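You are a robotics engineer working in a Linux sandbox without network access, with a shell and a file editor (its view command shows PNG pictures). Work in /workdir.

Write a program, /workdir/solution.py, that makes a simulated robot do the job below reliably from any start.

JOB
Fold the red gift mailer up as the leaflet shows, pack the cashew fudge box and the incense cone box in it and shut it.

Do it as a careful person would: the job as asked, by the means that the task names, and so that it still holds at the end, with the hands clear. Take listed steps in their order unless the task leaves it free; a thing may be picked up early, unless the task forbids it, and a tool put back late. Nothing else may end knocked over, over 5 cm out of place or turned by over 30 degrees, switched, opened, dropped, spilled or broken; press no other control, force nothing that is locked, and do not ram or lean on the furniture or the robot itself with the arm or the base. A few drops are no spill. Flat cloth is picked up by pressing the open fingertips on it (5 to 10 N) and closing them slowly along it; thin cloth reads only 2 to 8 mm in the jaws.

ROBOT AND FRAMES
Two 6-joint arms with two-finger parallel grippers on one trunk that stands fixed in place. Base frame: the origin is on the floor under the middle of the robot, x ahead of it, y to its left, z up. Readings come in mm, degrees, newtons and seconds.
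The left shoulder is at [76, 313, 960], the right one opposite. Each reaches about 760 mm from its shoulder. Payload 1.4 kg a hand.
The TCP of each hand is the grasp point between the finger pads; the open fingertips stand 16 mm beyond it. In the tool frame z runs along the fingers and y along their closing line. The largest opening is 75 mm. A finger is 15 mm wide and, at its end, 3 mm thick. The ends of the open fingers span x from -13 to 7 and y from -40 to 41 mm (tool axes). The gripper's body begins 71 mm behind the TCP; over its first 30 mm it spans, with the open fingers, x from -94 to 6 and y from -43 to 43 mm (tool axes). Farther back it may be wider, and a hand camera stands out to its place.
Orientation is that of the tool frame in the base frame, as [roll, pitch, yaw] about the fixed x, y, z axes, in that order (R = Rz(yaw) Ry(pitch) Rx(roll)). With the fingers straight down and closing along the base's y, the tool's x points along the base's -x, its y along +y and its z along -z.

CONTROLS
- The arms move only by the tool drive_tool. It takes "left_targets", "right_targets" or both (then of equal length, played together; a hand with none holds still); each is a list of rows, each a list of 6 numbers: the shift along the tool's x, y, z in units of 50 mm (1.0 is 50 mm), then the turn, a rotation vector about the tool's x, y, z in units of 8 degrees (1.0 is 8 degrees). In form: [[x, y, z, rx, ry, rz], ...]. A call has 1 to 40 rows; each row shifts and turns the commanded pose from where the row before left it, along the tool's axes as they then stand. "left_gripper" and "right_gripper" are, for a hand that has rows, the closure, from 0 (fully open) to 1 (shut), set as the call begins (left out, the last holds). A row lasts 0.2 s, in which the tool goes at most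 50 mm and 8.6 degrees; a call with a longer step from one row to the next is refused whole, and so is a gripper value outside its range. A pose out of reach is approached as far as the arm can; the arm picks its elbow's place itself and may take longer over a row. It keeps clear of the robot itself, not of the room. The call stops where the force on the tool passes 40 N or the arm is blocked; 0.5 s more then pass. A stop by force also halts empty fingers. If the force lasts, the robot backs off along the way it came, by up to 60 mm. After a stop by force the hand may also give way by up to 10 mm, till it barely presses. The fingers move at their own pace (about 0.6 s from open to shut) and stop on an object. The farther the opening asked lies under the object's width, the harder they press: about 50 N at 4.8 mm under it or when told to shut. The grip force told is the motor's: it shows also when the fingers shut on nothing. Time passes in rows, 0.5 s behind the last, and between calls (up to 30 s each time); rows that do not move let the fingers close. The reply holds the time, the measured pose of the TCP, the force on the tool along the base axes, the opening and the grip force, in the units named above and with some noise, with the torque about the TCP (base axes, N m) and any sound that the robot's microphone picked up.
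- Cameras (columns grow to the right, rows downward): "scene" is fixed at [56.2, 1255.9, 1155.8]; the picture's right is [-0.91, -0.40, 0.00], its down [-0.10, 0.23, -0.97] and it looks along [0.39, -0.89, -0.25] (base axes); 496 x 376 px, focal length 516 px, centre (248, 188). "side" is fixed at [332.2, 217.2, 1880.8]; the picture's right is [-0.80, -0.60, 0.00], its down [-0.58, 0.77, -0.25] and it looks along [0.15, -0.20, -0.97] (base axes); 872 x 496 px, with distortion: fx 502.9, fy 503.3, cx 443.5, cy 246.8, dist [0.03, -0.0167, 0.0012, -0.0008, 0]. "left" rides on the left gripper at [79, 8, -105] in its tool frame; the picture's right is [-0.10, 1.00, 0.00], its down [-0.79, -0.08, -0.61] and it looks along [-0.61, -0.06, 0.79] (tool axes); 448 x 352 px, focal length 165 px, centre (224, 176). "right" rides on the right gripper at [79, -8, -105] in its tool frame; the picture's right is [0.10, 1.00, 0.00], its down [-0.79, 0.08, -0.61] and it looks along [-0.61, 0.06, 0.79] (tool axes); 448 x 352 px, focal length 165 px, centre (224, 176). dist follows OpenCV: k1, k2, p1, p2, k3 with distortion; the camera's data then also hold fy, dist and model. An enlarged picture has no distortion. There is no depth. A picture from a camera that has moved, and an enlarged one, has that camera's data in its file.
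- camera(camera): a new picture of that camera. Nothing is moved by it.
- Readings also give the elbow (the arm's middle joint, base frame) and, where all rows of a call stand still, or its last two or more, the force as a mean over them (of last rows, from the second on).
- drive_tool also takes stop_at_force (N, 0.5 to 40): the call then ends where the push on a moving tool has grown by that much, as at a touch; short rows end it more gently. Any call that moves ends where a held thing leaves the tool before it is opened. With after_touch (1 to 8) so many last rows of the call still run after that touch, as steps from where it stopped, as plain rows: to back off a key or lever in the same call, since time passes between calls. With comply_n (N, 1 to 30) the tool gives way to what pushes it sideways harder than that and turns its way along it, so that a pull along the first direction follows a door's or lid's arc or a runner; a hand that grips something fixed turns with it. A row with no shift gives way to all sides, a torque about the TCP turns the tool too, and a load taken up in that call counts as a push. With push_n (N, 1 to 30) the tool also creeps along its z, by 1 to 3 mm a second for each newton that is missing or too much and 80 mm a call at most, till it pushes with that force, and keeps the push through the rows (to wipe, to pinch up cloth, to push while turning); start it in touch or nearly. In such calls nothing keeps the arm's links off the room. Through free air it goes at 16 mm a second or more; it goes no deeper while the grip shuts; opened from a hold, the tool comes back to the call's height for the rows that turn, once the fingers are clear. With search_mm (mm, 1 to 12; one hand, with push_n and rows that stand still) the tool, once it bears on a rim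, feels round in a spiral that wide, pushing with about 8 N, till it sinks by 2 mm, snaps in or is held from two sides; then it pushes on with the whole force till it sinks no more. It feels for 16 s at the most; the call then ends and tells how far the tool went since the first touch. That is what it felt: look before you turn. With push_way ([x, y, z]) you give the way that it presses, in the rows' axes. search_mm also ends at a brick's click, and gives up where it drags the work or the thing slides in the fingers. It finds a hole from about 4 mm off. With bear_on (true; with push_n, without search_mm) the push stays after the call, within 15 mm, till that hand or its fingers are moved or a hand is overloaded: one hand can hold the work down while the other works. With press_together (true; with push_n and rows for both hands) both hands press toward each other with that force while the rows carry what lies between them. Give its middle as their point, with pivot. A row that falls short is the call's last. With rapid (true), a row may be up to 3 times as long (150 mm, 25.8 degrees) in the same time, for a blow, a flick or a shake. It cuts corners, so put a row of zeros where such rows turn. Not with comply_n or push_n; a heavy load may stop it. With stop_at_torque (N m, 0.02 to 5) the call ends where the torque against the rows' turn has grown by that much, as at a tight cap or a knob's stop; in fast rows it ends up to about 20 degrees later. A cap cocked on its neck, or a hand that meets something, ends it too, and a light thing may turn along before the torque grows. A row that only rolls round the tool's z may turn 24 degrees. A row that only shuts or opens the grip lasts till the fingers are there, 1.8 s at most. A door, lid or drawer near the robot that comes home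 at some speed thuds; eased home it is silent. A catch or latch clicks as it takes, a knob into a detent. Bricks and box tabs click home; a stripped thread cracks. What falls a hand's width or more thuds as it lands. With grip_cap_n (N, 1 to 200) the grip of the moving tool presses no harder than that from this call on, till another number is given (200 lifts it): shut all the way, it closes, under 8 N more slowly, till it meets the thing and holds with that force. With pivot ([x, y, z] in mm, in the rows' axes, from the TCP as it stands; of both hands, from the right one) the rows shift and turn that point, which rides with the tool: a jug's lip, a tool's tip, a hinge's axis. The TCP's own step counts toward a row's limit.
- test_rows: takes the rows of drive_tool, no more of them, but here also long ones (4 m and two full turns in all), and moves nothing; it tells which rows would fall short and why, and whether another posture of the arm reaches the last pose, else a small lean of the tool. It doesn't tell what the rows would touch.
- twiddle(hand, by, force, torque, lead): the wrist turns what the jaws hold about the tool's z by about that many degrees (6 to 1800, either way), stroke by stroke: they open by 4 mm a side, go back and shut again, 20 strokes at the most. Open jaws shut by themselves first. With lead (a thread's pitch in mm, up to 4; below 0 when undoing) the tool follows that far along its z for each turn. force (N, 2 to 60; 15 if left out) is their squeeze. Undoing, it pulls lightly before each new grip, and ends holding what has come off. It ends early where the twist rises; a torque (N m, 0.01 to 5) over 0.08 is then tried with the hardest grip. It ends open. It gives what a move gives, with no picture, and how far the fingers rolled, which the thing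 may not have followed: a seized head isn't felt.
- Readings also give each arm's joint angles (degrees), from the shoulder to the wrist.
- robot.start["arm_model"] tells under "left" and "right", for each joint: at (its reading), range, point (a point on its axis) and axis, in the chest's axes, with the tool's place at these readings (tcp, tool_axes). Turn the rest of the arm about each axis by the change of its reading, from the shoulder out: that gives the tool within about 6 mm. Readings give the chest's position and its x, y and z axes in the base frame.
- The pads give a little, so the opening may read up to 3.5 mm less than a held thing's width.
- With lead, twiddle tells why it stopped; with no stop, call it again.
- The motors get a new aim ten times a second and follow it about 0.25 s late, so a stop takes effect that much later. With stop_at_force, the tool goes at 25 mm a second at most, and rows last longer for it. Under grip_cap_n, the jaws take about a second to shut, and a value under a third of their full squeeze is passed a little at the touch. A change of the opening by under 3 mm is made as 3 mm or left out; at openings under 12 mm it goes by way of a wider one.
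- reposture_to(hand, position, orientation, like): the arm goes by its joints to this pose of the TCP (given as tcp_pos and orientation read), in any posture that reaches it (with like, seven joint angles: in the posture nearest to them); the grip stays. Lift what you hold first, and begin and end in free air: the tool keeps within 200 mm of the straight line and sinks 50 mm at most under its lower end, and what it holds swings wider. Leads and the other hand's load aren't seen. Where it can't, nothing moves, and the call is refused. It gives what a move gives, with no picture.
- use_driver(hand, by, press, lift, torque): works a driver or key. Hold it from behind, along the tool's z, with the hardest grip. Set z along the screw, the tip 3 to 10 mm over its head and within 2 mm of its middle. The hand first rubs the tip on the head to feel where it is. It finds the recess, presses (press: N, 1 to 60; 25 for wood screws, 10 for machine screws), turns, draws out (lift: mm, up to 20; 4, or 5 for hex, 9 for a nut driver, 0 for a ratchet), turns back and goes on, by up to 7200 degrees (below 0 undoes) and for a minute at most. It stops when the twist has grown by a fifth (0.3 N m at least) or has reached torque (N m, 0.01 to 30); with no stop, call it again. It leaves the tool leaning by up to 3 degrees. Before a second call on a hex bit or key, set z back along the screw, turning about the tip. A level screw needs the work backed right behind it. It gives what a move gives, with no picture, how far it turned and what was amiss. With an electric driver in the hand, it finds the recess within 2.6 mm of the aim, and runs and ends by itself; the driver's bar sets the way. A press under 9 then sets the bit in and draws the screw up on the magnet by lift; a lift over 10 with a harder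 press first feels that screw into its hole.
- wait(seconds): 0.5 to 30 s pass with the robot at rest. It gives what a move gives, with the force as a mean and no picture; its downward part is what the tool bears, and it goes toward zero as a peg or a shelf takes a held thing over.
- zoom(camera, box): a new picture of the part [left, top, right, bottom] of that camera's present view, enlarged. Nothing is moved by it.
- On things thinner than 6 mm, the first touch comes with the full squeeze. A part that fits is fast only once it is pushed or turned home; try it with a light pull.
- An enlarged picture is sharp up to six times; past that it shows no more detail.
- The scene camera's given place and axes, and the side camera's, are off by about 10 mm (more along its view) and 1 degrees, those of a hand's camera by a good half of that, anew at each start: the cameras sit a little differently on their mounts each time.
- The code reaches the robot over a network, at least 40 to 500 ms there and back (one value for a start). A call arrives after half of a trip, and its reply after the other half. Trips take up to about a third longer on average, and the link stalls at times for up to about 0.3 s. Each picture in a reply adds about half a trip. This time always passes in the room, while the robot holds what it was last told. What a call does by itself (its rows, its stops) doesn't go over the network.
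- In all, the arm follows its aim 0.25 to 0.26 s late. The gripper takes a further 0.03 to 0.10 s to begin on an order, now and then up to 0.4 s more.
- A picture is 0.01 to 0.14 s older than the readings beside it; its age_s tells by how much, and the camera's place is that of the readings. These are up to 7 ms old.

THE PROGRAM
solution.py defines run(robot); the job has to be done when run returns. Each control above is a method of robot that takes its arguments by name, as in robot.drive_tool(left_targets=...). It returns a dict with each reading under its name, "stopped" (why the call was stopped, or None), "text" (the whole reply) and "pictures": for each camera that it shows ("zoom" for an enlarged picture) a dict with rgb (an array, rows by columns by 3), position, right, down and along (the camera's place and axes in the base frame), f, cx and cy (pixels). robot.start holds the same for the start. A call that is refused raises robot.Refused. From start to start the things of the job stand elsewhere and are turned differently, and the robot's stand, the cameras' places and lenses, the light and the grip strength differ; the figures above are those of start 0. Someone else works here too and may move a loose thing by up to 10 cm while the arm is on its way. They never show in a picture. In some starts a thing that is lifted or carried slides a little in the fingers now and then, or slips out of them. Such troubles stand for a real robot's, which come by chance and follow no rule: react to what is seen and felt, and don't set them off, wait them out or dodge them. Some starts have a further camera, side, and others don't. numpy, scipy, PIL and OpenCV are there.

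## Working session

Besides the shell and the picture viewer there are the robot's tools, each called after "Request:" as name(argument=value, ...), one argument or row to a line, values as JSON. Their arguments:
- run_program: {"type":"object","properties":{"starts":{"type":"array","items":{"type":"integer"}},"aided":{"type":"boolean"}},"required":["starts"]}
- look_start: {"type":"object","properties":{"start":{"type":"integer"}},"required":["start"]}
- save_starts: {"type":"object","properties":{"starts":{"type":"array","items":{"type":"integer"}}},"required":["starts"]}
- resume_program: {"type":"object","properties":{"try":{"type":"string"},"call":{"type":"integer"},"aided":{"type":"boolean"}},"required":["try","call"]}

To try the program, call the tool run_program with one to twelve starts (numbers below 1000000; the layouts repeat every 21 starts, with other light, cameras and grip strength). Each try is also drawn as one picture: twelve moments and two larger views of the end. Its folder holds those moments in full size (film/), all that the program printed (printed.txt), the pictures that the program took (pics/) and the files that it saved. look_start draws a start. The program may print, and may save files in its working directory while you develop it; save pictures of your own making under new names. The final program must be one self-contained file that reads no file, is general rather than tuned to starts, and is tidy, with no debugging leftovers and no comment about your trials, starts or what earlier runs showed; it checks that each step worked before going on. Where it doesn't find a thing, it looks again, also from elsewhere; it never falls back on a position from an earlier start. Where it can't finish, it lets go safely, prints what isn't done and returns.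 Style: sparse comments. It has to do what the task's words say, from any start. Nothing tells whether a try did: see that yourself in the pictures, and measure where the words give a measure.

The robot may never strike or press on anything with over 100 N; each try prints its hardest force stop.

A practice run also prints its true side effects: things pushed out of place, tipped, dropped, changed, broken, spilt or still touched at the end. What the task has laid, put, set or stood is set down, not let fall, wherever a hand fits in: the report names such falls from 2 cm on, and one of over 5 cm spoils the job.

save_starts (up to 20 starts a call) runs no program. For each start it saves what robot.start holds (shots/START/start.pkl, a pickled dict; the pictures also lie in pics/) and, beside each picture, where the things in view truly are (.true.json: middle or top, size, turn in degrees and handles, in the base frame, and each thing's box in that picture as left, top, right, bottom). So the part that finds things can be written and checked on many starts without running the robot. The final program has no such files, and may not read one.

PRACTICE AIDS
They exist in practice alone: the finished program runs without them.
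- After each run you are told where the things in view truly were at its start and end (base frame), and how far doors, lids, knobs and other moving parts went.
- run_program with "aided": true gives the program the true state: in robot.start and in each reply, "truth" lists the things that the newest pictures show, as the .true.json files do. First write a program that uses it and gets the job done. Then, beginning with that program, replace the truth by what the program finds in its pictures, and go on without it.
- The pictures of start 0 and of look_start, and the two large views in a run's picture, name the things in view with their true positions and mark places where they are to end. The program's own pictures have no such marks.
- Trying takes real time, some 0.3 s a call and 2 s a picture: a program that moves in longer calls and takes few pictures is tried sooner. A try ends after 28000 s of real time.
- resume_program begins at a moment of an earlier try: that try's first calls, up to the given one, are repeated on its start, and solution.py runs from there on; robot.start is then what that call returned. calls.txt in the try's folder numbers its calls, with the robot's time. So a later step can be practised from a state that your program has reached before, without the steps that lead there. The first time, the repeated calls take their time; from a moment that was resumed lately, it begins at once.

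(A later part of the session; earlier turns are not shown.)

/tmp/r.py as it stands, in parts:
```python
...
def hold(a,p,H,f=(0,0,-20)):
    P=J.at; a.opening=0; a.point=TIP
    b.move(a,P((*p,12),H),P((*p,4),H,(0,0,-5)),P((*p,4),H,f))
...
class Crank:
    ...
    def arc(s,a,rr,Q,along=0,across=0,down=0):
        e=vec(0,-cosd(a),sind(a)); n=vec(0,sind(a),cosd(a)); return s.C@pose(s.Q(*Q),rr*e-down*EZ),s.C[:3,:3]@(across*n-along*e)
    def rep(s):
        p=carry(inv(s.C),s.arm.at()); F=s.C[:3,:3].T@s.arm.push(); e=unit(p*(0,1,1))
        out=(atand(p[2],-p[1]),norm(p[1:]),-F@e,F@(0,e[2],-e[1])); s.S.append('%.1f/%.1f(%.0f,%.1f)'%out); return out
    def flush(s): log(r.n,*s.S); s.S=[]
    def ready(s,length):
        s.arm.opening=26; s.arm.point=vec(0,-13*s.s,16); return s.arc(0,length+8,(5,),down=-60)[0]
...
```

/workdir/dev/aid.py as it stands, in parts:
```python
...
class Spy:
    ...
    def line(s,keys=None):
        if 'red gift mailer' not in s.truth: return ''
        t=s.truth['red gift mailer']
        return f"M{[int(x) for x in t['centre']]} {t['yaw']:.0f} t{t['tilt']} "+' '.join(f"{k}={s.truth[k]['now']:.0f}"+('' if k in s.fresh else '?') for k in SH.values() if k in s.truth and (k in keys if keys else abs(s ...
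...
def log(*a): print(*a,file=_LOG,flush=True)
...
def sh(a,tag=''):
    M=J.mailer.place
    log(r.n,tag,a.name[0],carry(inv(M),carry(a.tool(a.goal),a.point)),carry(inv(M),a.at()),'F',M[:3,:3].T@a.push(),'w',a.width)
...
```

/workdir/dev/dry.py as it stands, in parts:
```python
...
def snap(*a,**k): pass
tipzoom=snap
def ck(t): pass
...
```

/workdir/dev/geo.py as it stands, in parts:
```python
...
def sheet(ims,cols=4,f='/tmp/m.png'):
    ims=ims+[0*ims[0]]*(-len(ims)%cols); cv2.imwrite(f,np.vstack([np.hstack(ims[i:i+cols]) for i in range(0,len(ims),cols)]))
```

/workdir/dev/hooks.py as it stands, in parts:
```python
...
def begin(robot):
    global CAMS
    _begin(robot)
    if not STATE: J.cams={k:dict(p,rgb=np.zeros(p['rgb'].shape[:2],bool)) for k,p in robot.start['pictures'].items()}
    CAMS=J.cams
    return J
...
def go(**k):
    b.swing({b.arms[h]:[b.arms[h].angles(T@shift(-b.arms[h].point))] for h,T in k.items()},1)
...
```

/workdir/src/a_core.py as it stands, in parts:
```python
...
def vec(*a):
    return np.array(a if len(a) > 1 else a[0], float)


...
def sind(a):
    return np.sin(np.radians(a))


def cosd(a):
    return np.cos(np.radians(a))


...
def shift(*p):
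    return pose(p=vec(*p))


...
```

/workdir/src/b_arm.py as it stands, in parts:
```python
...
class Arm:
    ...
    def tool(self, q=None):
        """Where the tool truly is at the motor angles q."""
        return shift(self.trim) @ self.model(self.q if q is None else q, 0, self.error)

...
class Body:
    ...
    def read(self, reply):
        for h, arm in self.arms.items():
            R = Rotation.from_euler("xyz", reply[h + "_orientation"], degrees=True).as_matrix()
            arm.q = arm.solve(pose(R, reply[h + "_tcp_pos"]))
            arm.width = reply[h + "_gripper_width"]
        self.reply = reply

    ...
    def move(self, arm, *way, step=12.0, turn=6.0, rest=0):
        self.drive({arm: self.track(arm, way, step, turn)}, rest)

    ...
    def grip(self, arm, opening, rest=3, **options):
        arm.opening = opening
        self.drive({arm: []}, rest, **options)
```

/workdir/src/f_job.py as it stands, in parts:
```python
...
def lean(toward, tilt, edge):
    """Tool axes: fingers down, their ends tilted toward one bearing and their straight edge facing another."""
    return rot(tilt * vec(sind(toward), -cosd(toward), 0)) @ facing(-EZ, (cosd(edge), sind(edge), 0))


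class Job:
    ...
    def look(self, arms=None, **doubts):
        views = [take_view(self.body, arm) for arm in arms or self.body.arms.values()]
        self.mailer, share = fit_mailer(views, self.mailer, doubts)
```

```bash
cd /workdir && for f in dev/aid.py dev/hooks.py dev/y1.py dev/mk.py dev/dry.py dev/geo.py dev/last.sh dev/mont.py dev/lib.py; do echo "### $f"; cat $f; done; cat /tmp/r.py | tail -20; ls runs | tail -8
```

```text
### dev/aid.py
import pickle, time
np.set_printoptions(precision=1, suppress=True, linewidth=220)
SH={'front wall':'F','back wall':'B','lid':'lid','tuck flap':'tuck','left lid wing':'wingL','right lid wing':'wingR','left front ear':'earFL','right front ear':'earFR','left back ear':'earBL','right back ear':'earBR','left outer wall':'outerL','right outer wall':'outerR','left wall top':'topL','right wall top':'topR','left inner wall':'innerL','right inner wall':'innerR'}
class Spy:
    def __init__(s,robot,n=0): s.r=robot; s.start=robot.start; s.Refused=robot.Refused; s.n=n; s.truth={}; s.fresh=set(); s.note(robot.start); s.t0=time.time()
    def note(s,r):
        s.fresh=set()
        for t in r.get('truth') or []:
            k=SH.get(t['name'][16:],t['name']); s.truth[k]=t; s.fresh.add(k)
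    def __getattr__(s,name):
        def f(**k):
            r=getattr(s.r,name)(**k); s.n+=1; s.note(r)
            if name in('drive_tool','reposture_to','wait'):
                odd=[l for l in r['text'].split('\n') if not l.startswith(('clock','left_','right_','chest','left joints','right joints'))]
                if odd: log('  !!',s.n,odd)
            return r
        return f
    def mailer(s):
        t=s.truth['red gift mailer']; return flat_pose(*t['centre'][:2],t['yaw'],740)
    def line(s,keys=None):
        if 'red gift mailer' not in s.truth: return ''
        t=s.truth['red gift mailer']
        return f"M{[int(x) for x in t['centre']]} {t['yaw']:.0f} t{t['tilt']} "+' '.join(f"{k}={s.truth[k]['now']:.0f}"+('' if k in s.fresh else '?') for k in SH.values() if k in s.truth and (k in keys if keys else abs(s.truth[k]['now'])>=1))
_LOG=open('log.txt','w')
def log(*a): print(*a,file=_LOG,flush=True)
def zoom_at(robot,c,name,P,half):
    d=vec(P)-c['position']; z=d@c['along']
    x=c['cx']+c['f']*(d@c['right'])/z; y=c['cy']+c['f']*(d@c['down'])/z; H,W=c['rgb'].shape[:2]
    b=min(half*c['f']/z,H/2); a=b*W/H
    x=np.clip(x,a,W-a); y=np.clip(y,b,H-b)
    return robot.zoom(camera=name,box=[int(x-a),int(y-b),int(x+a),int(y+b)])
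import io, base64, zlib
class _Pk(pickle.Pickler):
    def persistent_id(s,o):
        if isinstance(o,Spy): return '@robot'
        if isinstance(o,type) and o.__module__==Failed.__module__ and globals().get(o.__name__) is o: return o.__name__
class _Un(pickle.Unpickler):
    def persistent_load(s,n): return s.robot if n=='@robot' else globals()[n]
def dump(o,name):
    f=io.BytesIO(); _Pk(f).dump(o); open(name,'wb').write(zlib.compress(f.getvalue(),1))
def undump(data,robot=None):
    u=_Un(io.BytesIO(zlib.decompress(data))); u.robot=robot; return u.load()
def ck(tag):
    dump(J,f'ck_{tag}_{r.n}.bin'); log('== ck',tag,r.n,f'{time.time()-r.t0:.0f}s')
def begin(robot):
    global r,J,b,L,R
    r=Spy(robot,N0)
    J=undump(base64.b64decode(STATE),r) if STATE else Job(r)
    b=J.body; L,R=b.left,b.right
    if STATE: b.read(robot.start)
    return J
def sh(a,tag=''):
    M=J.mailer.place
    log(r.n,tag,a.name[0],carry(inv(M),carry(a.tool(a.goal),a.point)),carry(inv(M),a.at()),'F',M[:3,:3].T@a.push(),'w',a.width)
def snap(u=0,v=0,h=40,half=170,cam='scene'):
    zoom_at(r,CAMS[cam],cam,carry(J.mailer.place,(u,v,h)),half); log(r.n,'snap',' '.join(f"{k}={r.truth[k]['now']:.0f}" for k in SH.values() if k in r.fresh and abs(r.truth[k]["now"])>=.5))
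def mline(m):
    return f"{m.place[:3,3]} {yaw_of(m.place):.1f} "+' '.join(f'{k}={v:.0f}' for k,v in m.folds.items() if abs(v)>=1.5)
def show(*a,**k): pass
### dev/hooks.py
_begin=begin
def begin(robot):
    global CAMS
    _begin(robot)
    if not STATE: J.cams={k:dict(p,rgb=np.zeros(p['rgb'].shape[:2],bool)) for k,p in robot.start['pictures'].items()}
    CAMS=J.cams
    return J
_fit=fit_mailer
def fit_mailer(views,mailer,*a,**k):
    out=_fit(views,mailer,*a,**k)
    dump(dict(views=[(np.uint8(v.rgb),v.f,v.centre,v.T,v.hidden) for v in views],guess=mailer,args=a,out=out,truth=r.truth,fresh=r.fresh),f'fit_{r.n:03d}.bin')
    log(r.n,'fit',mline(out[0]),'q=%.2f'%out[1]); return out
def go(**k):
    b.swing({b.arms[h]:[b.arms[h].angles(T@shift(-b.arms[h].point))] for h,T in k.items()},1)
def tipzoom(a,half=36):
    v=View(CAMS[a.name]); v.T=a.eye(); x,y=v.project(a.at())
    r.zoom(camera=a.name,box=[int(x-half),int(y-half*.786),int(x+half),int(y+half*.786)]); log(r.n,'tip',' '.join(f"{k}={r.truth[k]['now']:.1f}" for k in SH.values() if k in r.fresh and abs(r.truth[k]["now"])>=.5))
### dev/y1.py
def drag(M1):
    M0=J.mailer.place; G=pose(lean(0,0,180),(-137,0,3))
    L.opening=75; L.point=TIP; go(left=shift(0,0,70)@M0@G)
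    b.move(L,shift(0,0,8)@M0@G,(M0@G,-20*EZ))
    W=np.array([blend(M0,M1,f)@G for f in np.linspace(0,1,9)]); D=unit(np.gradient(W[:,:3,3],axis=0))
    b.move(L,*[(T,7.5*d-20*EZ) for T,d in zip(W,D)],step=4)
    T=L.tool()@shift(TIP); b.move(L,(T,-14*EZ),T,shift(0,0,70)@T)
    J.mailer.place=flat_pose(*(T@inv(G))[:2,3],yaw_of(T@inv(G)),M0[2,3]); log(mline(J.mailer)); J.look([L])
def hold(a,p,H,f=(0,0,-20)):
    P=J.at; a.opening=0; a.point=TIP
    b.move(a,P((*p,12),H),P((*p,4),H,(0,0,-5)),P((*p,4),H,f))
def release(a,up=90):
    T=a.tool()@shift(a.point); b.move(a,(T,a.force*(0,0,.7)),T,shift(0,0,up)@T)
class Crank:
    def __init__(s,arm,hinge,bearing,edge):
        s.arm=arm; s.C=J.at((*hinge,1.5),about(2,bearing-90)); s.edge=edge-bearing+90; s.s=-cosd(s.edge); s.S=[]
    def Q(s,t,c=0,y=0): return about(2,y*s.s)@lean(90,t,s.edge)@about(1,c)
    def arc(s,a,rr,Q,along=0,across=0,down=0):
        e=vec(0,-cosd(a),sind(a)); n=vec(0,sind(a),cosd(a)); return s.C@pose(s.Q(*Q),rr*e-down*EZ),s.C[:3,:3]@(across*n-along*e)
    def rep(s):
        p=carry(inv(s.C),s.arm.at()); F=s.C[:3,:3].T@s.arm.push(); e=unit(p*(0,1,1))
        out=(atand(p[2],-p[1]),norm(p[1:]),-F@e,F@(0,e[2],-e[1])); s.S.append('%.1f/%.1f(%.0f,%.1f)'%out); return out
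    def flush(s): log(r.n,*s.S); s.S=[]
    def ready(s,length):
        s.arm.opening=26; s.arm.point=vec(0,-13*s.s,16); return s.arc(0,length+8,(5,),down=-60)[0]
    def scoop(s,length,h,N,F):
        A=s.arm; q=(5,)
        b.move(A,s.ready(length),s.arc(0,length+7,q,down=-6)); b.move(A,s.arc(0,length+7,q,0,-2,1.5),s.arc(0,length+1,q,4,-2,1.5),s.arc(0,length-1,q,N,-2,1.5),step=3)
        a,r0,al,ac=s.rep(); g=57.3*h/length
        for f in F:
            b.move(A,s.arc(g,r0,q,N,f),step=3); a,rr,al,ac=s.rep()
            if a>g*.65: break
        for q in ((12,-24),(32,-24,-8),(46,-20,-16)):
            if rr<r0-6: break
            b.move(A,s.arc(g,r0,q,N,f*.85),turn=2.5); a,rr,al,ac=s.rep()
        s.flush()
def front():
    P=J.at; U=-30; H=lean(-90,30,180); c=Crank(R,(U,-61.5),90,180); L.opening=0
    go(left=P((U,70,70),H),right=c.ready(63)); J.look(); hold(L,(U,35),H,(0,-4,-20))
    c.scoop(63,11,8,(1.5,2.5,3.3,4,4.7)); tipzoom(R,50)
    for w in ((20,52,(46,-10,-5),3,6),(30,50,(45,),0,7),(50,50,(40,),0,4),(75,52,(30,),0,3),(100,52,(25,),0,3),(130,52,(25,),0,4),(150,52,(25,),0,5),(125,52,(25,),0,2),(100,52,(25,),0,0),(60,55,(25,),0,0)):
        b.move(R,c.arc(*w),step=4,turn=3); c.rep(); c.flush(); tipzoom(R,100)
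        if r.truth.get('F',{'now':9})['now']<8: raise Failed('no')
    b.move(R,P((U,-110,130),lean(90,25,180))); release(L); J.mailer.folds['F']=90; J.look(F=20); snap(0,-50,40,130)
### dev/mk.py
# mk.py runfile [RUN TAG] : build a dev solution.py (optionally resuming a checkpoint)
import sys,glob,base64,re,json,os
os.chdir('/workdir')
s=''.join(open(f).read() for f in sorted(glob.glob('src/*.py')))+'\n'+open('dev/aid.py').read()+open('dev/hooks.py').read()
if len(sys.argv)>2:
    f=sorted(glob.glob(f'runs/{sys.argv[2]}*/ck_{sys.argv[3]}_*.bin'))[-1]; n=int(f[:-4].split('_')[-1]); d=os.path.dirname(f); st=d.split('start')[1]
    s+=f"N0={n}\nSTATE='{base64.b64encode(open(f,'rb').read()).decode()}'\n"; print('resume',d[5:],n)
else: s+="N0=0\nSTATE=None\n"
open('solution.py','w').write(s+open(sys.argv[1]).read())
### dev/dry.py
# dry run of a resumed dev solution.py: ideal robot, no physics; prints joint room and gaps for each drive
import os,sys,pickle,traceback
os.chdir('/tmp'); SRC=open('/workdir/solution.py').read(); exec(compile(SRC,'solution','exec')); _sh=sheet if 'sheet' in dir() else None
exec(open('/workdir/dev/geo.py').read())
class Fake:
    class Refused(Exception): pass
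    start=pickle.load(open('/workdir/shots/0/start.pkl','rb'))
    def __getattr__(s,n): return lambda **k:dict(s.start,text='clock',stopped=None)
Body.read=lambda s,reply:None
IMS=[]; V='-v' in sys.argv
def where():
    return '<'.join(f'{f.name}:{f.lineno}' for f in traceback.extract_stack()[::-1] if f.filename=='solution' and f.name not in('move','swing','track'))
def drive(s,plans,rest=0,**o):
    n=max(len(p) for p in plans.values()); g=(999,); t=(999,); room=(999,)
    for i in range(n):
        for a,p in plans.items():
            if p: a.q,a.force=p[min(i,len(p)-1)]; a.goal=a.sent=a.q; m=np.minimum(a.q-LOWEST,HIGHEST-a.q); room=min(room,(round(m.min()),a.name[0]+str(m.argmin()+1)))
        if i%2==0 or i==n-1:
            P=[arm_parts(a,a.q,a.opening) for a in s.arms.values()]; g=min(g,apart(*P),*[apart(p[:-1],[block((-75,156),(-400,400),(830,895))])[:2]+('BEAM',) for p in P])
            t=min([t]+[(round(p[:,2].min()-J.mailer.place[2,3]),k) for Q in P for k,p in zip(PN,Q) if k not in('f0','f1')])
    for a in plans: a.width=max(a.opening,2.5)
    if n and (V or room[0]<3 or g[0]<20 or t[0]<12): print(where(),'room',*room,'| arms',*g,'| table',*t)
Body.drive=drive
_tr=Body.track
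def track(s,*a,**k):
    global room_in_joints
    f=room_in_joints; room_in_joints=lambda q:np.zeros(1)
    try: return _tr(s,*a,**k)
    finally: room_in_joints=f
Body.track=track
Job.look=lambda s,*a,**k:None
def show(tag='',**folds):
    P=[arm_parts(a,a.q,a.opening) for a in (L,R)]; f=J.mailer.folds|folds
    print(tag,*[{k:f'{g}{n}' for k,(g,n) in gaps(p,f,J.mailer.place,8).items()} for p in P]); IMS.append(draw(P,f,J.mailer.place,eye=eval(os.environ.get('EYE','(1,.1,.35)'))))
def snap(*a,**k): pass
tipzoom=snap
def ck(t): pass
try: run(Fake()); print('dry ok')
except Exception: traceback.print_exc()
if IMS: sheet(IMS)
### dev/geo.py
from scipy.spatial import ConvexHull
import pickle
np.set_printoptions(precision=1, suppress=True, linewidth=220)
def arms():
    st=pickle.load(open('/workdir/shots/0/start.pkl','rb'))
    class X: start=st
    return list(Body(X).arms.values())
def _dots():
    D={}
    for k,(_,_,_,o) in PANELS.items():
        e=np.concatenate([np.linspace(a,b,int(norm(b-a)/2)+2)[:-1] for a,b in zip(o,np.roll(o,-1,0))])
        g=[(x,y,0) for x in np.arange(o[:,0].min()+2,o[:,0].max(),4) for y in np.arange(o[:,1].min()+2,o[:,1].max(),4) if cv2.pointPolygonTest(np.float32(o[:,:2]),(x,y),False)>0]
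        D[k]=np.r_[e,vec(g)]
    return D
DOTS=_dots()
PN=['f0','f1','f2','f3']*2+['plate','lump','stalk','cam','motor','j5','link4','j4','fore','upper']
def gaps(parts,folds,M,lim=25):
    """{panel:(gap,part)} under lim, and table"""
    Ps=panel_poses(folds,M); out={}
    W={k:carry(Ps[k],d) for k,d in DOTS.items()}
    for n,p in zip(PN,parts):
        t=p[:,2].min()-M[2,3]
        if t<out.get('table',(lim,))[0]: out['table']=(round(t),n)
        lo,hi=p.min(0)-lim,p.max(0)+lim; E=None
        for k,w in W.items():
            w=w[((w>lo)&(w<hi)).all(1)]
            if not len(w): continue
            if E is None: E=np.unique(ConvexHull(p).equations.round(4),axis=0)
            g=(w@E[:,:3].T+E[:,3]).max(1).min()-1.5
            if g<out.get(k,(lim,))[0]: out[k]=(round(g),n)
    return out
_DIRS=unit(np.random.default_rng(0).normal(size=(1500,3)))
def apart(A,B):
    a=np.array([(p@_DIRS.T).min(0) for p in A]); b=np.array([(p@_DIRS.T).max(0) for p in B])
    g=(a[:,None]-b[None]).max(2); i,j=np.unravel_index(g.argmin(),g.shape); return round(g.min()),PN[i],PN[j]
def draw(partsets,folds,M,eye=(1,.6,.8),size=400,span=620,centre=None):
    R=facing(-vec(eye),np.cross(-vec(eye),(0,0,1)) if abs(eye[2])<50 else (0,-1,0)); c=M[:3,3]+(0,0,90) if centre is None else centre
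    im=np.full((size,size,3),235,'u1'); zb=np.full((size,size),1e9); yy,xx=np.mgrid[:size,:size]
    def face(p,col):
        d=(p-c)@R*size/span; d[:,:2]+=size/2; n=unit(np.cross(d,np.roll(d,-1,0)).sum(0))
        if abs(n[2])<.02: n[2]=.02
        m=np.zeros((size,size),'u1'); cv2.fillPoly(m,[np.int32(d[:,:2]*8)],1,shift=3)
        if len(p)>3: cv2.polylines(m,[np.int32(d[:,:2]*8)],True,2,shift=3)
        I=np.nonzero(m); z=np.clip(d[0,2]-((xx[I]-d[0,0])*n[0]+(yy[I]-d[0,1])*n[1])/n[2],d[:,2].min(),d[:,2].max()); ok=z<zb[I]; I=(I[0][ok],I[1][ok])
        zb[I]=z[ok]; im[I]=vec(col)*(.45+.55*abs(n@unit((.4,.5,.8))))*np.where(m[I]==2,.4,1)[:,None]
    Ps=panel_poses(folds,M)
    for k,v in PANELS.items(): face(carry(Ps[k],v[3]),(70,70,240))
    for parts,col in zip(partsets,((220,160,90),(110,200,110))):
        for p in parts:
            for s in ConvexHull(p).simplices: face(p[s],col)
    return im
def sheet(ims,cols=4,f='/tmp/m.png'):
    ims=ims+[0*ims[0]]*(-len(ims)%cols); cv2.imwrite(f,np.vstack([np.hstack(ims[i:i+cols]) for i in range(0,len(ims),cols)]))
### dev/last.sh
#!/bin/bash
# last.sh [N cols width] : log + montage of the last N pictures of the newest run (RUN=... to choose)
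d=$(ls -d /workdir/runs/${RUN}* | tail -1); echo $d; [ -z "$Q" ] && cat $d/log.txt; rm -f /tmp/m.png
p=$(ls $d/pics/*.png 2>/dev/null | grep -v /000_ | grep "${G:-.}" | tail -${1:-6})
[ -n "$p" ] && python3 /workdir/dev/mont.py /tmp/m.png ${2:-3} ${3:-448} $p
true
### dev/mont.py
import sys,cv2,numpy as np,glob,os
# mont.py out cols width files...
out,cols,w=sys.argv[1],int(sys.argv[2]),int(sys.argv[3]); ims=[]
for f in sys.argv[4:]:
    im=cv2.imread(f); im=cv2.resize(im,(w,int(im.shape[0]*w/im.shape[1])),interpolation=cv2.INTER_AREA if w<im.shape[1] else cv2.INTER_CUBIC)
    cv2.putText(im,os.path.basename(f)[:-4],(4,16),0,0.5,(0,255,255),1,cv2.LINE_AA); ims.append(im)
rows=[]
for i in range(0,len(ims),cols):
    r=ims[i:i+cols]; h=max(x.shape[0] for x in r)
    r=[np.pad(x,((0,h-x.shape[0]),(0,0),(0,0))) for x in r]+[np.zeros((h,w,3),np.uint8)]*(cols-len(r)); rows.append(np.hstack(r))
cv2.imwrite(out,np.vstack(rows))
### dev/lib.py
import glob
for _f in sorted(glob.glob('/workdir/src/*.py'))+['/workdir/dev/geo.py']: exec(compile(open(_f).read(),_f,'exec'))
L,R=arms()
        a,r0,al,ac=s.rep(); g=57.3*h/length
        for f in F:
            b.move(A,s.arc(g,r0,q,N,f),step=3); a,rr,al,ac=s.rep()
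            if a>g*.65: break
        for q in ((12,-24),(32,-24,-8),(46,-20,-16)):
            if rr<r0-6: break
            b.move(A,s.arc(g,r0,q,N,f*.85),turn=2.5); a,rr,al,ac=s.rep()
        s.flush()
def front():
    P=J.at; U=-30; H=lean(-90,30,180); c=Crank(R,(U,-61.5),90,180); L.opening=0
    go(left=P((U,70,70),H),right=c.ready(63)); J.look(); hold(L,(U,35),H,(0,-4,-20))
    c.scoop(63,11,8,(1.5,2.5,3.3,4,4.7)); tipzoom(R,50)
    for w in ((20,52,(46,-10,-5),3,6),(30,50,(45,),0,7),(50,50,(40,),0,4),(75,52,(30,),0,3),(100,52,(25,),0,3),(130,52,(25,),0,4),(150,52,(25,),0,5),(125,52,(25,),0,2),(100,52,(25,),0,0),(60,55,(25,),0,0)):
        b.move(R,c.arc(*w),step=4,turn=3); c.rep(); c.flush(); tipzoom(R,100)
        if r.truth.get('F',{'now':9})['now']<8: raise Failed('no')
    b.move(R,P((U,-110,130),lean(90,25,180))); release(L); J.mailer.folds['F']=90; J.look(F=20); snap(0,-50,40,130)
def run(robot):
    begin(robot)
    for i in range(2): drag(flat_pose(435,195,0,J.mailer.place[2,3]))
    ck('drag'); front(); ck('F')
024_start28
025_start28
026_start28
027_start28
028_start28
029_start28
030_start28
031_start28
```

View /workdir/start0/pics/000_side.png

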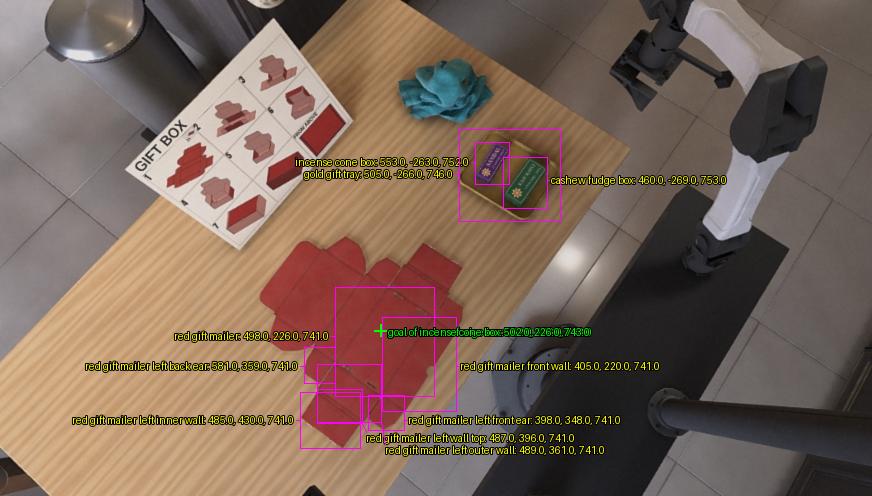

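View /workdir/start0/pics/000_scene.png

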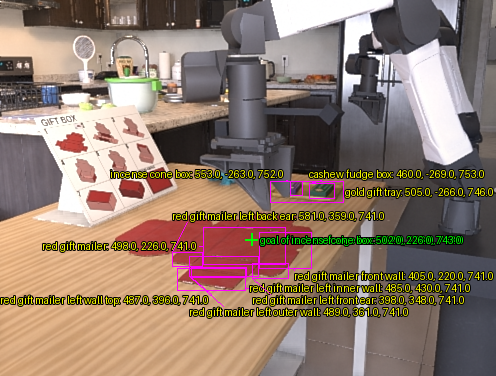

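```bash
cd /workdir && ls shots | tr '\n' ' ' && ls shots/0 shots/0/pics && python3 - <<'E'
import json
t=json.load(open('/workdir/shots/0/pics/000_side.true.json'))
t=t if isinstance(t,list) else t.get('things',t)
for x in t:
    if not x['name'].startswith('red gift mailer ') or 'lid' in x['name'] or 'left inner' in x['name']: print(x)
E
```

```text
0 1 10 1001 1002 1003 1004 1005 1006 11 12 13 14 15 16 17 18 19 2 21 22 23 24 25 26 27 28 29 3 30 4 5 500000 500001 500002 6 7 8 9 999999 shots/0:
pics
start.pkl

shots/0/pics:
000_left.json
000_left.png
000_left.true.json
000_right.json
000_right.png
000_right.true.json
000_scene.json
000_scene.png
000_scene.true.json
000_side.json
000_side.png
000_side.true.json
{'name': 'red gift mailer', 'centre': [498.0, 226.0, 741.0], 'size': [206.0, 123.0, 3.0], 'yaw': -86.0, 'tilt': 0, 'foot_top_z': [740.0, 743.0], 'box': [335, 287, 434, 396]}
{'name': 'cashew fudge box', 'centre': [460.0, -269.0, 753.0], 'size': [115.0, 52.0, 18.0], 'yaw': -88.0, 'tilt': 0, 'foot_top_z': [744.0, 762.0], 'box': [503, 157, 547, 208]}
{'name': 'incense cone box', 'centre': [553.0, -263.0, 752.0], 'size': [100.0, 40.0, 17.0], 'yaw': -83.0, 'tilt': 0, 'foot_top_z': [744.0, 761.0], 'box': [475, 142, 509, 184]}
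{'name': 'red gift mailer left inner wall', 'centre': [485.0, 430.0, 741.0], 'handles': [[484.0, 453.0, 741.0]], 'moves': 'turns', 'axis': [1.0, 0.06, 0.0], 'pivot': [487.0, 399.0, 741.0], 'now': 0.0, 'shut_open': [90.0, 0.0], 'box': [300, 392, 360, 448]}
{'name': 'gold gift tray', 'centre': [505.0, -266.0, 746.0], 'size': [170.0, 200.0, 13.0], 'yaw': -86.0, 'tilt': 0, 'foot_top_z': [740.0, 753.0], 'box': [459, 129, 560, 221]}
```

```bash
cd /workdir && cat > /tmp/lay.py <<'E'
exec(open('/workdir/dev/lib.py').read())
import json
ims=[]
for s in range(20):
    st=pickle.load(open(f'/workdir/shots/{s}/start.pkl','rb')); p=st['pictures']['side']
    y,x=np.meshgrid(np.arange(750,-650,-4.),np.arange(950,100,-4.)); P=np.stack([x,y,740+0*x],-1)
    d=(P-p['position'])@np.c_[p['right'],p['down'],p['along']]
    xy=np.float32(d[...,:2]/d[...,2:]*p['f']+(p['cx'],p['cy']))
    im=cv2.remap(np.uint8(p['rgb'])[...,::-1].copy(),xy,None,cv2.INTER_LINEAR)
    px=lambda a:(int((750-a[1])/4),int((950-a[0])/4))
    for yy in(300,-300): cv2.circle(im,px((60,yy)),150,(255,255,0),1)
    for xx in (200,400,600): cv2.line(im,px((xx,750)),px((xx,700)),(255,255,255),1)
    cv2.drawMarker(im,px((400,0)),(0,255,0),0,9); cv2.drawMarker(im,px((400,200)),(0,255,0),0,9)
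    cv2.putText(im,str(s),(4,16),0,.6,(0,255,255),2); ims.append(im)
sheet(ims,4)
E
python3 /tmp/lay.py
```

```text
(no output)
```

View /tmp/m.png

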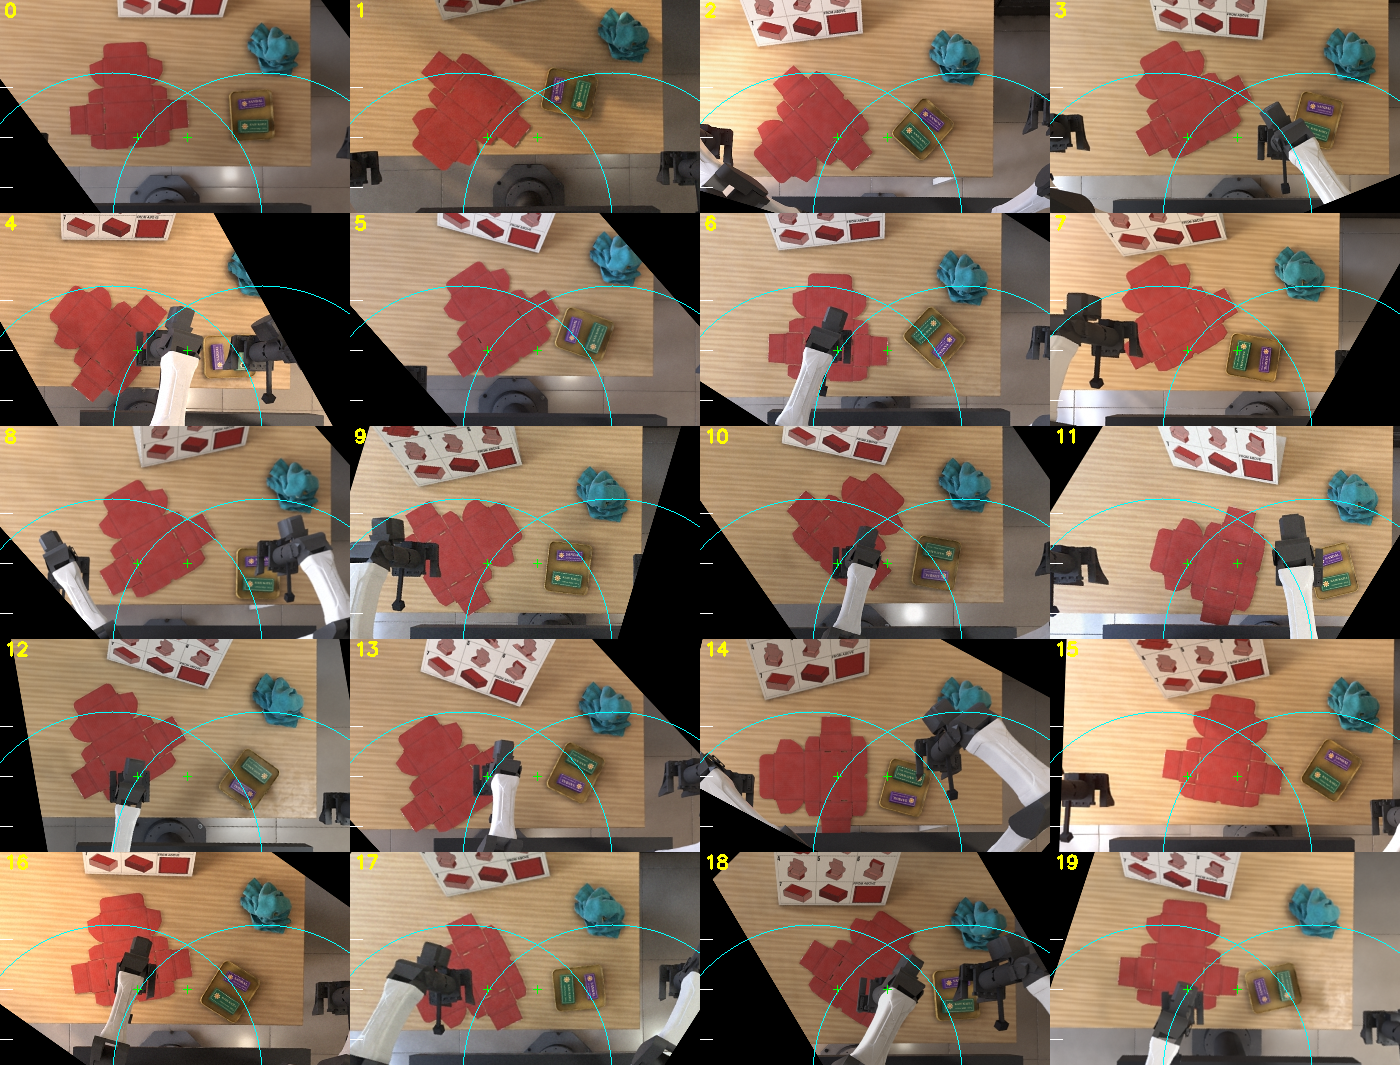

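```bash
cd /workdir
python3 - <<'E'
s=open('/workdir/dev/y1.py').read()
s=s[:s.index("    def ready(s,length)")]+'''    def ready(s,length):
        s.arm.opening=36; s.arm.point=vec(5,-18*s.s,16); return s.arc(0,length+8,(5,),down=-60)[0]
    def scoop(s,length,h,N,f=.7,Qs=((15,18,-4),(30,18,-4),(42,15,-4),(48,0,0))):
        A=s.arm; q=(5,)
        b.move(A,s.ready(length),s.arc(0,length+7,q,down=-6)); b.move(A,s.arc(0,length+7,q,0,-2,1.5),s.arc(0,length+1,q,3,-2,1.5),s.arc(0,length-1,q,N,-2,1.5),step=3)
        a,r0,al,ac=s.rep()
        b.move(A,s.arc(0,r0,q,N,0),s.arc(0,r0,q,N,f,-h),step=3); s.rep(); tipzoom(A,60)
        for q in Qs:
            b.move(A,s.arc(0,r0,q,N,f,-h),turn=3); a,rr,al,ac=s.rep()
        tipzoom(A,60); s.flush(); return rr*cosd(a)<r0-6
'''
open('/workdir/dev/y1.py','w').write(s)
E
cat dev/y1.py > /tmp/r.py; cat >> /tmp/r.py <<'E'
def run(robot):
    begin(robot)
    P=J.at; U=-35; H=lean(-90,30,180); c=Crank(R,(U,-61.5),90,180); L.opening=0
    go(left=P((U,110,70),H),right=c.ready(63)); J.look(); hold(L,(U,90),H,(0,-2,-20)); ck('held')
    if not c.scoop(63,18,5.5): snap(0,-50,40,130); return
    snap(0,-50,40,130); ck('scooped')
    b.move(R,c.arc(25,48,(45,),0,1),step=4); c.rep(); b.grip(R,0); c.rep(); sh(R); tipzoom(R,100)
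    for a in (45,60,75,90):
        b.move(R,c.arc(a,46,(90-a,),4*sind(a),-4*cosd(a)),step=4,turn=3); c.rep(); c.flush(); tipzoom(R,100)
    snap(0,-50,40,130); log(r.line())
E
python3 dev/mk.py /tmp/r.py 031 drag && python3 dev/dry.py
```

```text
resume 031_start28 57
scoop:910<run:916 room -17 r3 | arms 129 cam BEAM | table 35 f2
dry ok
```

```bash
cd /workdir && python3 - <<'E'
s=open('/workdir/dev/y1.py').read()
s=s.replace("def ready(s,length):","def ready(s,length,px=5):").replace("vec(5,-18*s.s,16)","vec(px,-18*s.s,16)").replace("(48,0,0))):\n        A=s.arm; q=(5,)","(48,0,0)),px=5,q=(5,)):\n        A=s.arm").replace("s.ready(length),s.arc","s.ready(length,px),s.arc").replace("s.rep(); tipzoom(A,60)\n","s.rep()\n")
open('/workdir/dev/y1.py','w').write(s)
E
cat dev/y1.py > /tmp/r.py; cat >> /tmp/r.py <<'E'
def run(robot):
    begin(robot)
    P=J.at; U=-80; H=lean(-90,30,180); c=Crank(R,(U,-61.5),90,180); L.opening=0
    go(left=P((U,110,70),H),right=c.ready(63)); J.look(); hold(L,(U,90),H,(0,-2,-20)); ck('held')
    for k in (dict(),dict(px=-5,Qs=((15,-22,-4),(30,-22,-8),(42,-20,-12),(48,-10,-5))),dict(px=0,Qs=((15,),(30,),(42,),(50,))),
              dict(px=-5,Qs=((10,-30,0),(25,-30,-10),(35,-25,-25),(45,-10,-10)))):
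        log(k); log(c.scoop(63,16,5.5,**k)); snap(U,-110,20,70)
        T=R.tool()@shift(R.point); b.move(R,T,c.arc(12,80,(35,)),c.ready(63)); log(r.line())
E
python3 dev/mk.py /tmp/r.py 031 drag && python3 dev/dry.py
```

```text
resume 031_start28 57
scoop:910<run:918 room 42 r6 | arms 19 cam BEAM | table 35 f2
scoop:910<run:918 room 27 r6 | arms 19 cam BEAM | table 35 f2
dry ok
```

Request:
resume_program(
  try="031_start28",
  call=57,
  aided=true,
)

```text
start 28: the program ran to its end; ended at 233 s after 44 calls; force stops 0; side effects: gift box back is still touched; picture: runs/032_start28/film.png
truly, at the start (base frame, mm): red gift mailer middle [498.0, 224.0, 741.0], turned -60.0 degrees; cashew fudge box middle [391.0, -28.0, 753.0], turned 169.0 degrees; red gift mailer inside top [502.0, 226.0, 743.0], turned -60.0 degrees; incense cone box middle [376.0, -120.0, 752.0], turned 174.0 degrees; red gift mailer left front ear middle [355.0, 288.0, 741.0], turned to -0.0 degrees (shut 90.0, open 0.0); red gift mailer front wall middle [418.0, 177.0, 741.0], turned to 0.0 degrees (shut 90.0, open 0.0); red gift mailer left outer wall middle [431.0, 341.0, 741.0], turned to 0.0 degrees (shut 90.0, open 0.0); red gift mailer left wall top middle [413.0, 371.0, 741.0], turned to 0.0 degrees (shut 90.0, open 0.0); red gift mailer left inner wall middle [396.0, 400.0, 741.0], turned to 0.0 degrees (shut 90.0, open 0.0); red gift mailer left back ear middle [514.0, 380.0, 741.0], turned to 0.0 degrees (shut 90.0, open 0.0); red gift mailer right front ear middle [483.0, 67.0, 741.0], turned to -0.0 degrees (shut 90.0, open 0.0); red gift mailer back wall middle [579.0, 270.0, 741.0], turned to -0.0 degrees (shut 90.0, open 0.0); red gift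 mailer right outer wall middle [566.0, 107.0, 741.0], turned to 0.0 degrees (shut 90.0, open 0.0); red gift mailer right wall top middle [583.0, 77.0, 741.0], turned to 0.0 degrees (shut 90.0, open 0.0); gold gift tray middle [384.0, -72.0, 746.0], turned 171.0 degrees; red gift mailer left lid wing middle [601.0, 416.0, 741.0], turned to 0.0 degrees (shut 90.0, open 0.0)
truly, at the end (base frame, mm): red gift mailer middle [432.0, 187.0, 742.0], turned -4.0 degrees; cashew fudge box middle [391.0, -28.0, 753.0], turned 169.0 degrees; red gift mailer inside top [432.0, 191.0, 743.0], turned -4.0 degrees; incense cone box middle [376.0, -120.0, 752.0], turned 174.0 degrees; red gift mailer left back ear middle [311.0, 287.0, 742.0], turned to 0.1 degrees (shut 90.0, open 0.0); red gift mailer back wall middle [438.0, 280.0, 741.0], turned to 0.0 degrees (shut 90.0, open 0.0); red gift mailer left lid wing middle [329.0, 379.0, 742.0], turned to 0.1 degrees (shut 90.0, open 0.0); red gift mailer left front ear middle [299.0, 104.0, 742.0], turned to 0.0 degrees (shut 90.0, open 0.0); red gift mailer front wall middle [426.0, 94.0, 742.0], turned to 1.1 degrees (shut 90.0, open 0.0); red gift mailer left outer wall middle [297.0, 196.0, 742.0], turned to 0.6 degrees (shut 90.0, open 0.0); red gift mailer lid middle [444.0, 371.0, 741.0], turned to 0.0 degrees (shut 90.0, open 0.0); red gift mailer left wall top middle [263.0, 198.0, 742.0], turned to 0.2 degrees (shut 90.0, open 0.0); red gift mailer left inner wall middle [228.0, 200.0, 743.0], turned to -0.0 degrees (shut 90.0, open 0.0); gold gift tray middle [384.0, -72.0, 746.0], turned 171.0 degrees; red gift mailer tuck flap middle [450.0, 458.0, 742.0], turned to -0.0 degrees (shut 90.0, open 0.0); red gift mailer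 right back ear middle [565.0, 270.0, 742.0], turned to 0.0 degrees (shut 90.0, open 0.0)
truly, parts that move: red gift mailer left front ear turns from 90 (shut) to 0 (open) degrees: -0 at the start, -0 to -0 on the way, 0 at the end; red gift mailer front wall turns from 90 (shut) to 0 (open) degrees: 0 at the start, 0 to 1.4 on the way, 1.1 at the end; red gift mailer left outer wall turns from 90 (shut) to 0 (open) degrees: 0 at the start, 0 to 0.9 on the way, 0.6 at the end; red gift mailer left wall top turns from 90 (shut) to 0 (open) degrees: 0 at the start, 0 to 0.2 on the way, 0.2 at the end; red gift mailer left inner wall turns from 90 (shut) to 0 (open) degrees: 0 at the start, 0 to 0 on the way, -0 at the end; red gift mailer left back ear turns from 90 (shut) to 0 (open) degrees: 0 at the start, 0 to 0.1 on the way, 0.1 at the end; red gift mailer right front ear turns from 90 (shut) to 0 (open) degrees: -0 at the start, -0 to -0 on the way, -0 at the end; red gift mailer back wall turns from 90 (shut) to 0 (open) degrees: -0 at the start, -0 to 4.7 on the way, 0 at the end
```

```bash
cd /workdir && G=zoom dev/last.sh 8 4 380
```

```text
/workdir/runs/032_start28
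60 fit [432.9 188.4 740.3] -3.6  q=0.85
== ck held 61 7s
{}
69 tip F=1.0 outerL=0.5
69 -1.1/57.2(5,-1.4) 11.9/57.6(5,1.5) 44.5/38.6(-1,0.5) 40.0/43.4(1,0.9) 39.5/47.7(0,1.2) 41.2/49.9(0,0.9)
True
70 snap F=1 outerL=0
M[432, 187, 742] -4 t0 F=1
{'px': -5, 'Qs': ((15, -22, -4), (30, -22, -8), (42, -20, -12), (48, -10, -5))}
79 tip F=1.3 B=4.0 outerL=0.8
79 -1.2/57.8(5,-0.1) 11.7/57.7(5,2.3) 15.8/60.1(6,0.7) 12.9/62.1(7,1.2) 11.3/63.6(6,2.6) 15.1/62.7(5,3.0)
False
80 snap F=1 B=4 outerL=1
M[432, 187, 742] -4 t0 F=1
{'px': 0, 'Qs': ((15,), (30,), (42,), (50,))}
89 tip F=1.4 B=4.7 outerL=0.9
89 -1.2/57.9(5,-1.5) 12.2/57.9(5,1.6) 15.3/59.0(5,3.4) 14.2/59.2(5,2.9) 13.8/59.8(4,3.0) 16.4/60.5(6,2.7)
False
90 snap F=1 B=5 outerL=1
M[432, 187, 742] -4 t0 F=1
{'px': -5, 'Qs': ((10, -30, 0), (25, -30, -10), (35, -25, -25), (45, -10, -10))}
99 tip F=1.3 B=3.6 outerL=0.8
99 -1.1/57.7(5,-2.1) 10.6/57.9(5,1.1) 14.2/59.2(6,1.7) 10.8/62.2(5,2.5) 9.1/64.7(6,3.2) 13.9/63.3(7,1.7)
False
100 snap F=1 B=4 outerL=1
M[432, 187, 742] -4 t0 F=1
```

View /tmp/m.png

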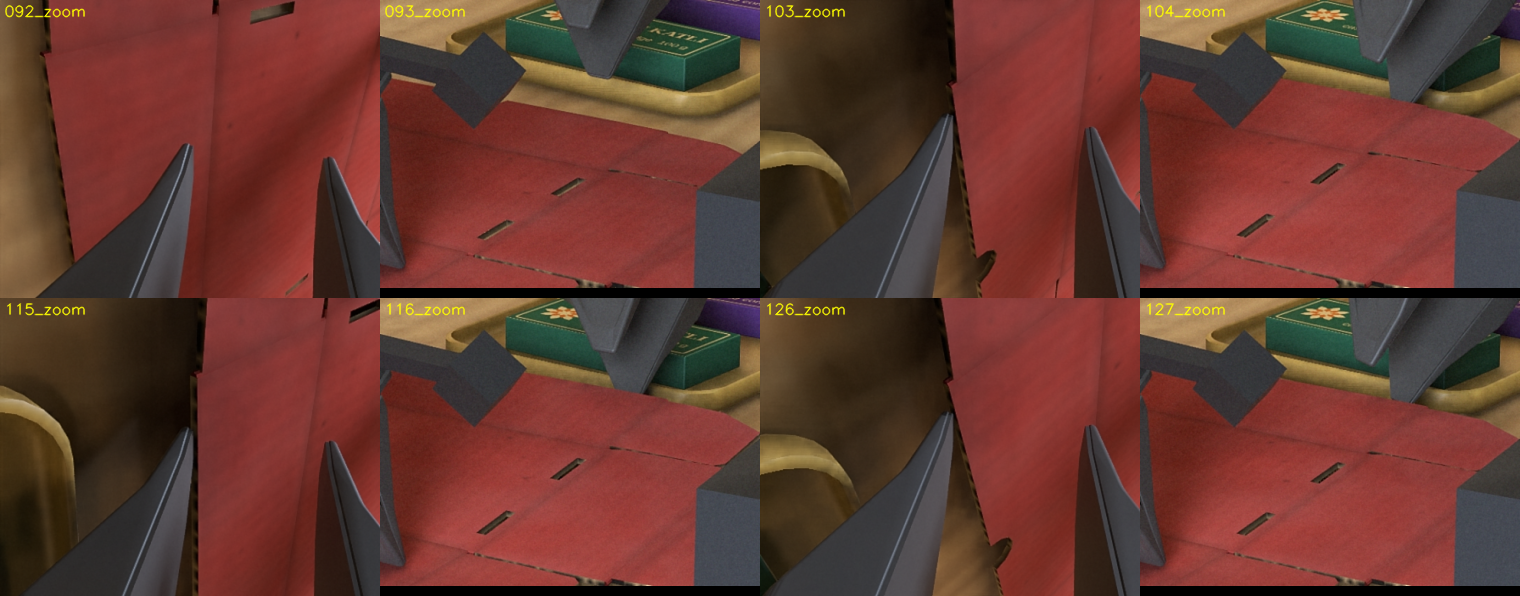

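```bash
cd /workdir && cat dev/y1.py > /tmp/r.py; cat >> /tmp/r.py <<'E'
def run(robot):
    begin(robot)
    P=J.at; U=-70; c=Crank(R,(U,-61.5),90,180)
    for k in (dict(q=(0,0,-14),Qs=((0,22,-14),(15,22,-6),(32,20,-4),(46,15,0))),
              dict(q=(0,0,-25),Qs=((0,18,-25),(20,18,-20),(40,18,-10),(46,15,0))),
              dict(px=-5,q=(-2,0,8),Qs=((-2,-25,8),(12,-25,0),(30,-24,-6),(46,-20,-10))),
              dict(px=-5,q=(-4,0,4),Qs=((-8,-25,4),(12,-25,0),(30,-24,-6),(46,-20,-10))),
              dict(px=0,q=(-6,0,0),Qs=((-8,-25,0),(12,-25,0),(30,-24,-6),(46,-20,-10)))):
        log(k); log(c.scoop(63,16,5.5,**k))
        T=R.tool()@shift(R.point); b.move(R,T,c.arc(12,80,(35,)),c.ready(63))
    log(r.line())
E
python3 dev/mk.py /tmp/r.py 032 held && python3 dev/dry.py
```

```text
resume 032_start28 61
scoop:910<run:920 room -27 r3 | arms 98 cam BEAM | table 32 f2
scoop:906<run:920 room -12 r3 | arms 85 cam BEAM | table 32 f2
scoop:908<run:920 room -15 r3 | arms 84 cam BEAM | table 32 f2
dry ok
```

```bash
cd /workdir && cat dev/y1.py > /tmp/r.py; cat >> /tmp/r.py <<'E'
def run(robot):
    begin(robot)
    P=J.at; U=-88; c=Crank(R,(U,-61.5),90,180)
    for k in (dict(px=-5,q=(-2,0,8),Qs=((-2,-25,8),(12,-25,0),(30,-24,-6),(46,-20,-10))),
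              dict(px=-5,q=(-3,0,3),Qs=((-8,-25,3),(12,-25,0),(30,-24,-6),(46,-20,-10))),
              dict(px=0,q=(-3,0,0),Qs=((-12,-10,0),(-12,-27,0),(12,-25,0),(30,-24,-6),(46,-20,-10))),
              dict(q=(0,0,-25),Qs=((0,18,-25),(20,18,-20),(40,18,-10),(46,15,0))),
              dict(q=(0,0,-40),Qs=((0,25,-40),(20,22,-25),(40,18,-10),(46,15,0)))):
        log(k); log(c.scoop(63,16,5.5,**k))
        T=R.tool()@shift(R.point); b.move(R,T,c.arc(12,80,(35,)),c.ready(63))
    log(r.line())
E
python3 dev/mk.py /tmp/r.py 032 held && python3 dev/dry.py
```

```text
resume 032_start28 61
scoop:910<run:920 room 22 r4 | arms 15 cam BEAM | table 32 f2
scoop:910<run:920 room 53 r4 | arms 16 cam BEAM | table 32 f2
scoop:910<run:920 room 47 r6 | arms 15 cam BEAM | table 32 f2
scoop:910<run:920 room 37 r3 | arms 15 cam BEAM | table 32 f2
run:921 room 24 r4 | arms 18 cam BEAM | table 32 f2
scoop:910<run:920 room 19 r4 | arms 18 cam BEAM | table 32 f2
scoop:910<run:920 room 41 r4 | arms 17 cam BEAM | table 32 f2
scoop:910<run:920 room 47 r6 | arms 15 cam BEAM | table 32 f2
scoop:910<run:920 room 37 r3 | arms 15 cam BEAM | table 32 f2
run:921 room 24 r4 | arms 18 cam BEAM | table 32 f2
scoop:910<run:920 room 47 r6 | arms 19 cam BEAM | table 32 f2
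scoop:910<run:920 room 37 r3 | arms 19 cam BEAM | table 32 f2
dry ok
```

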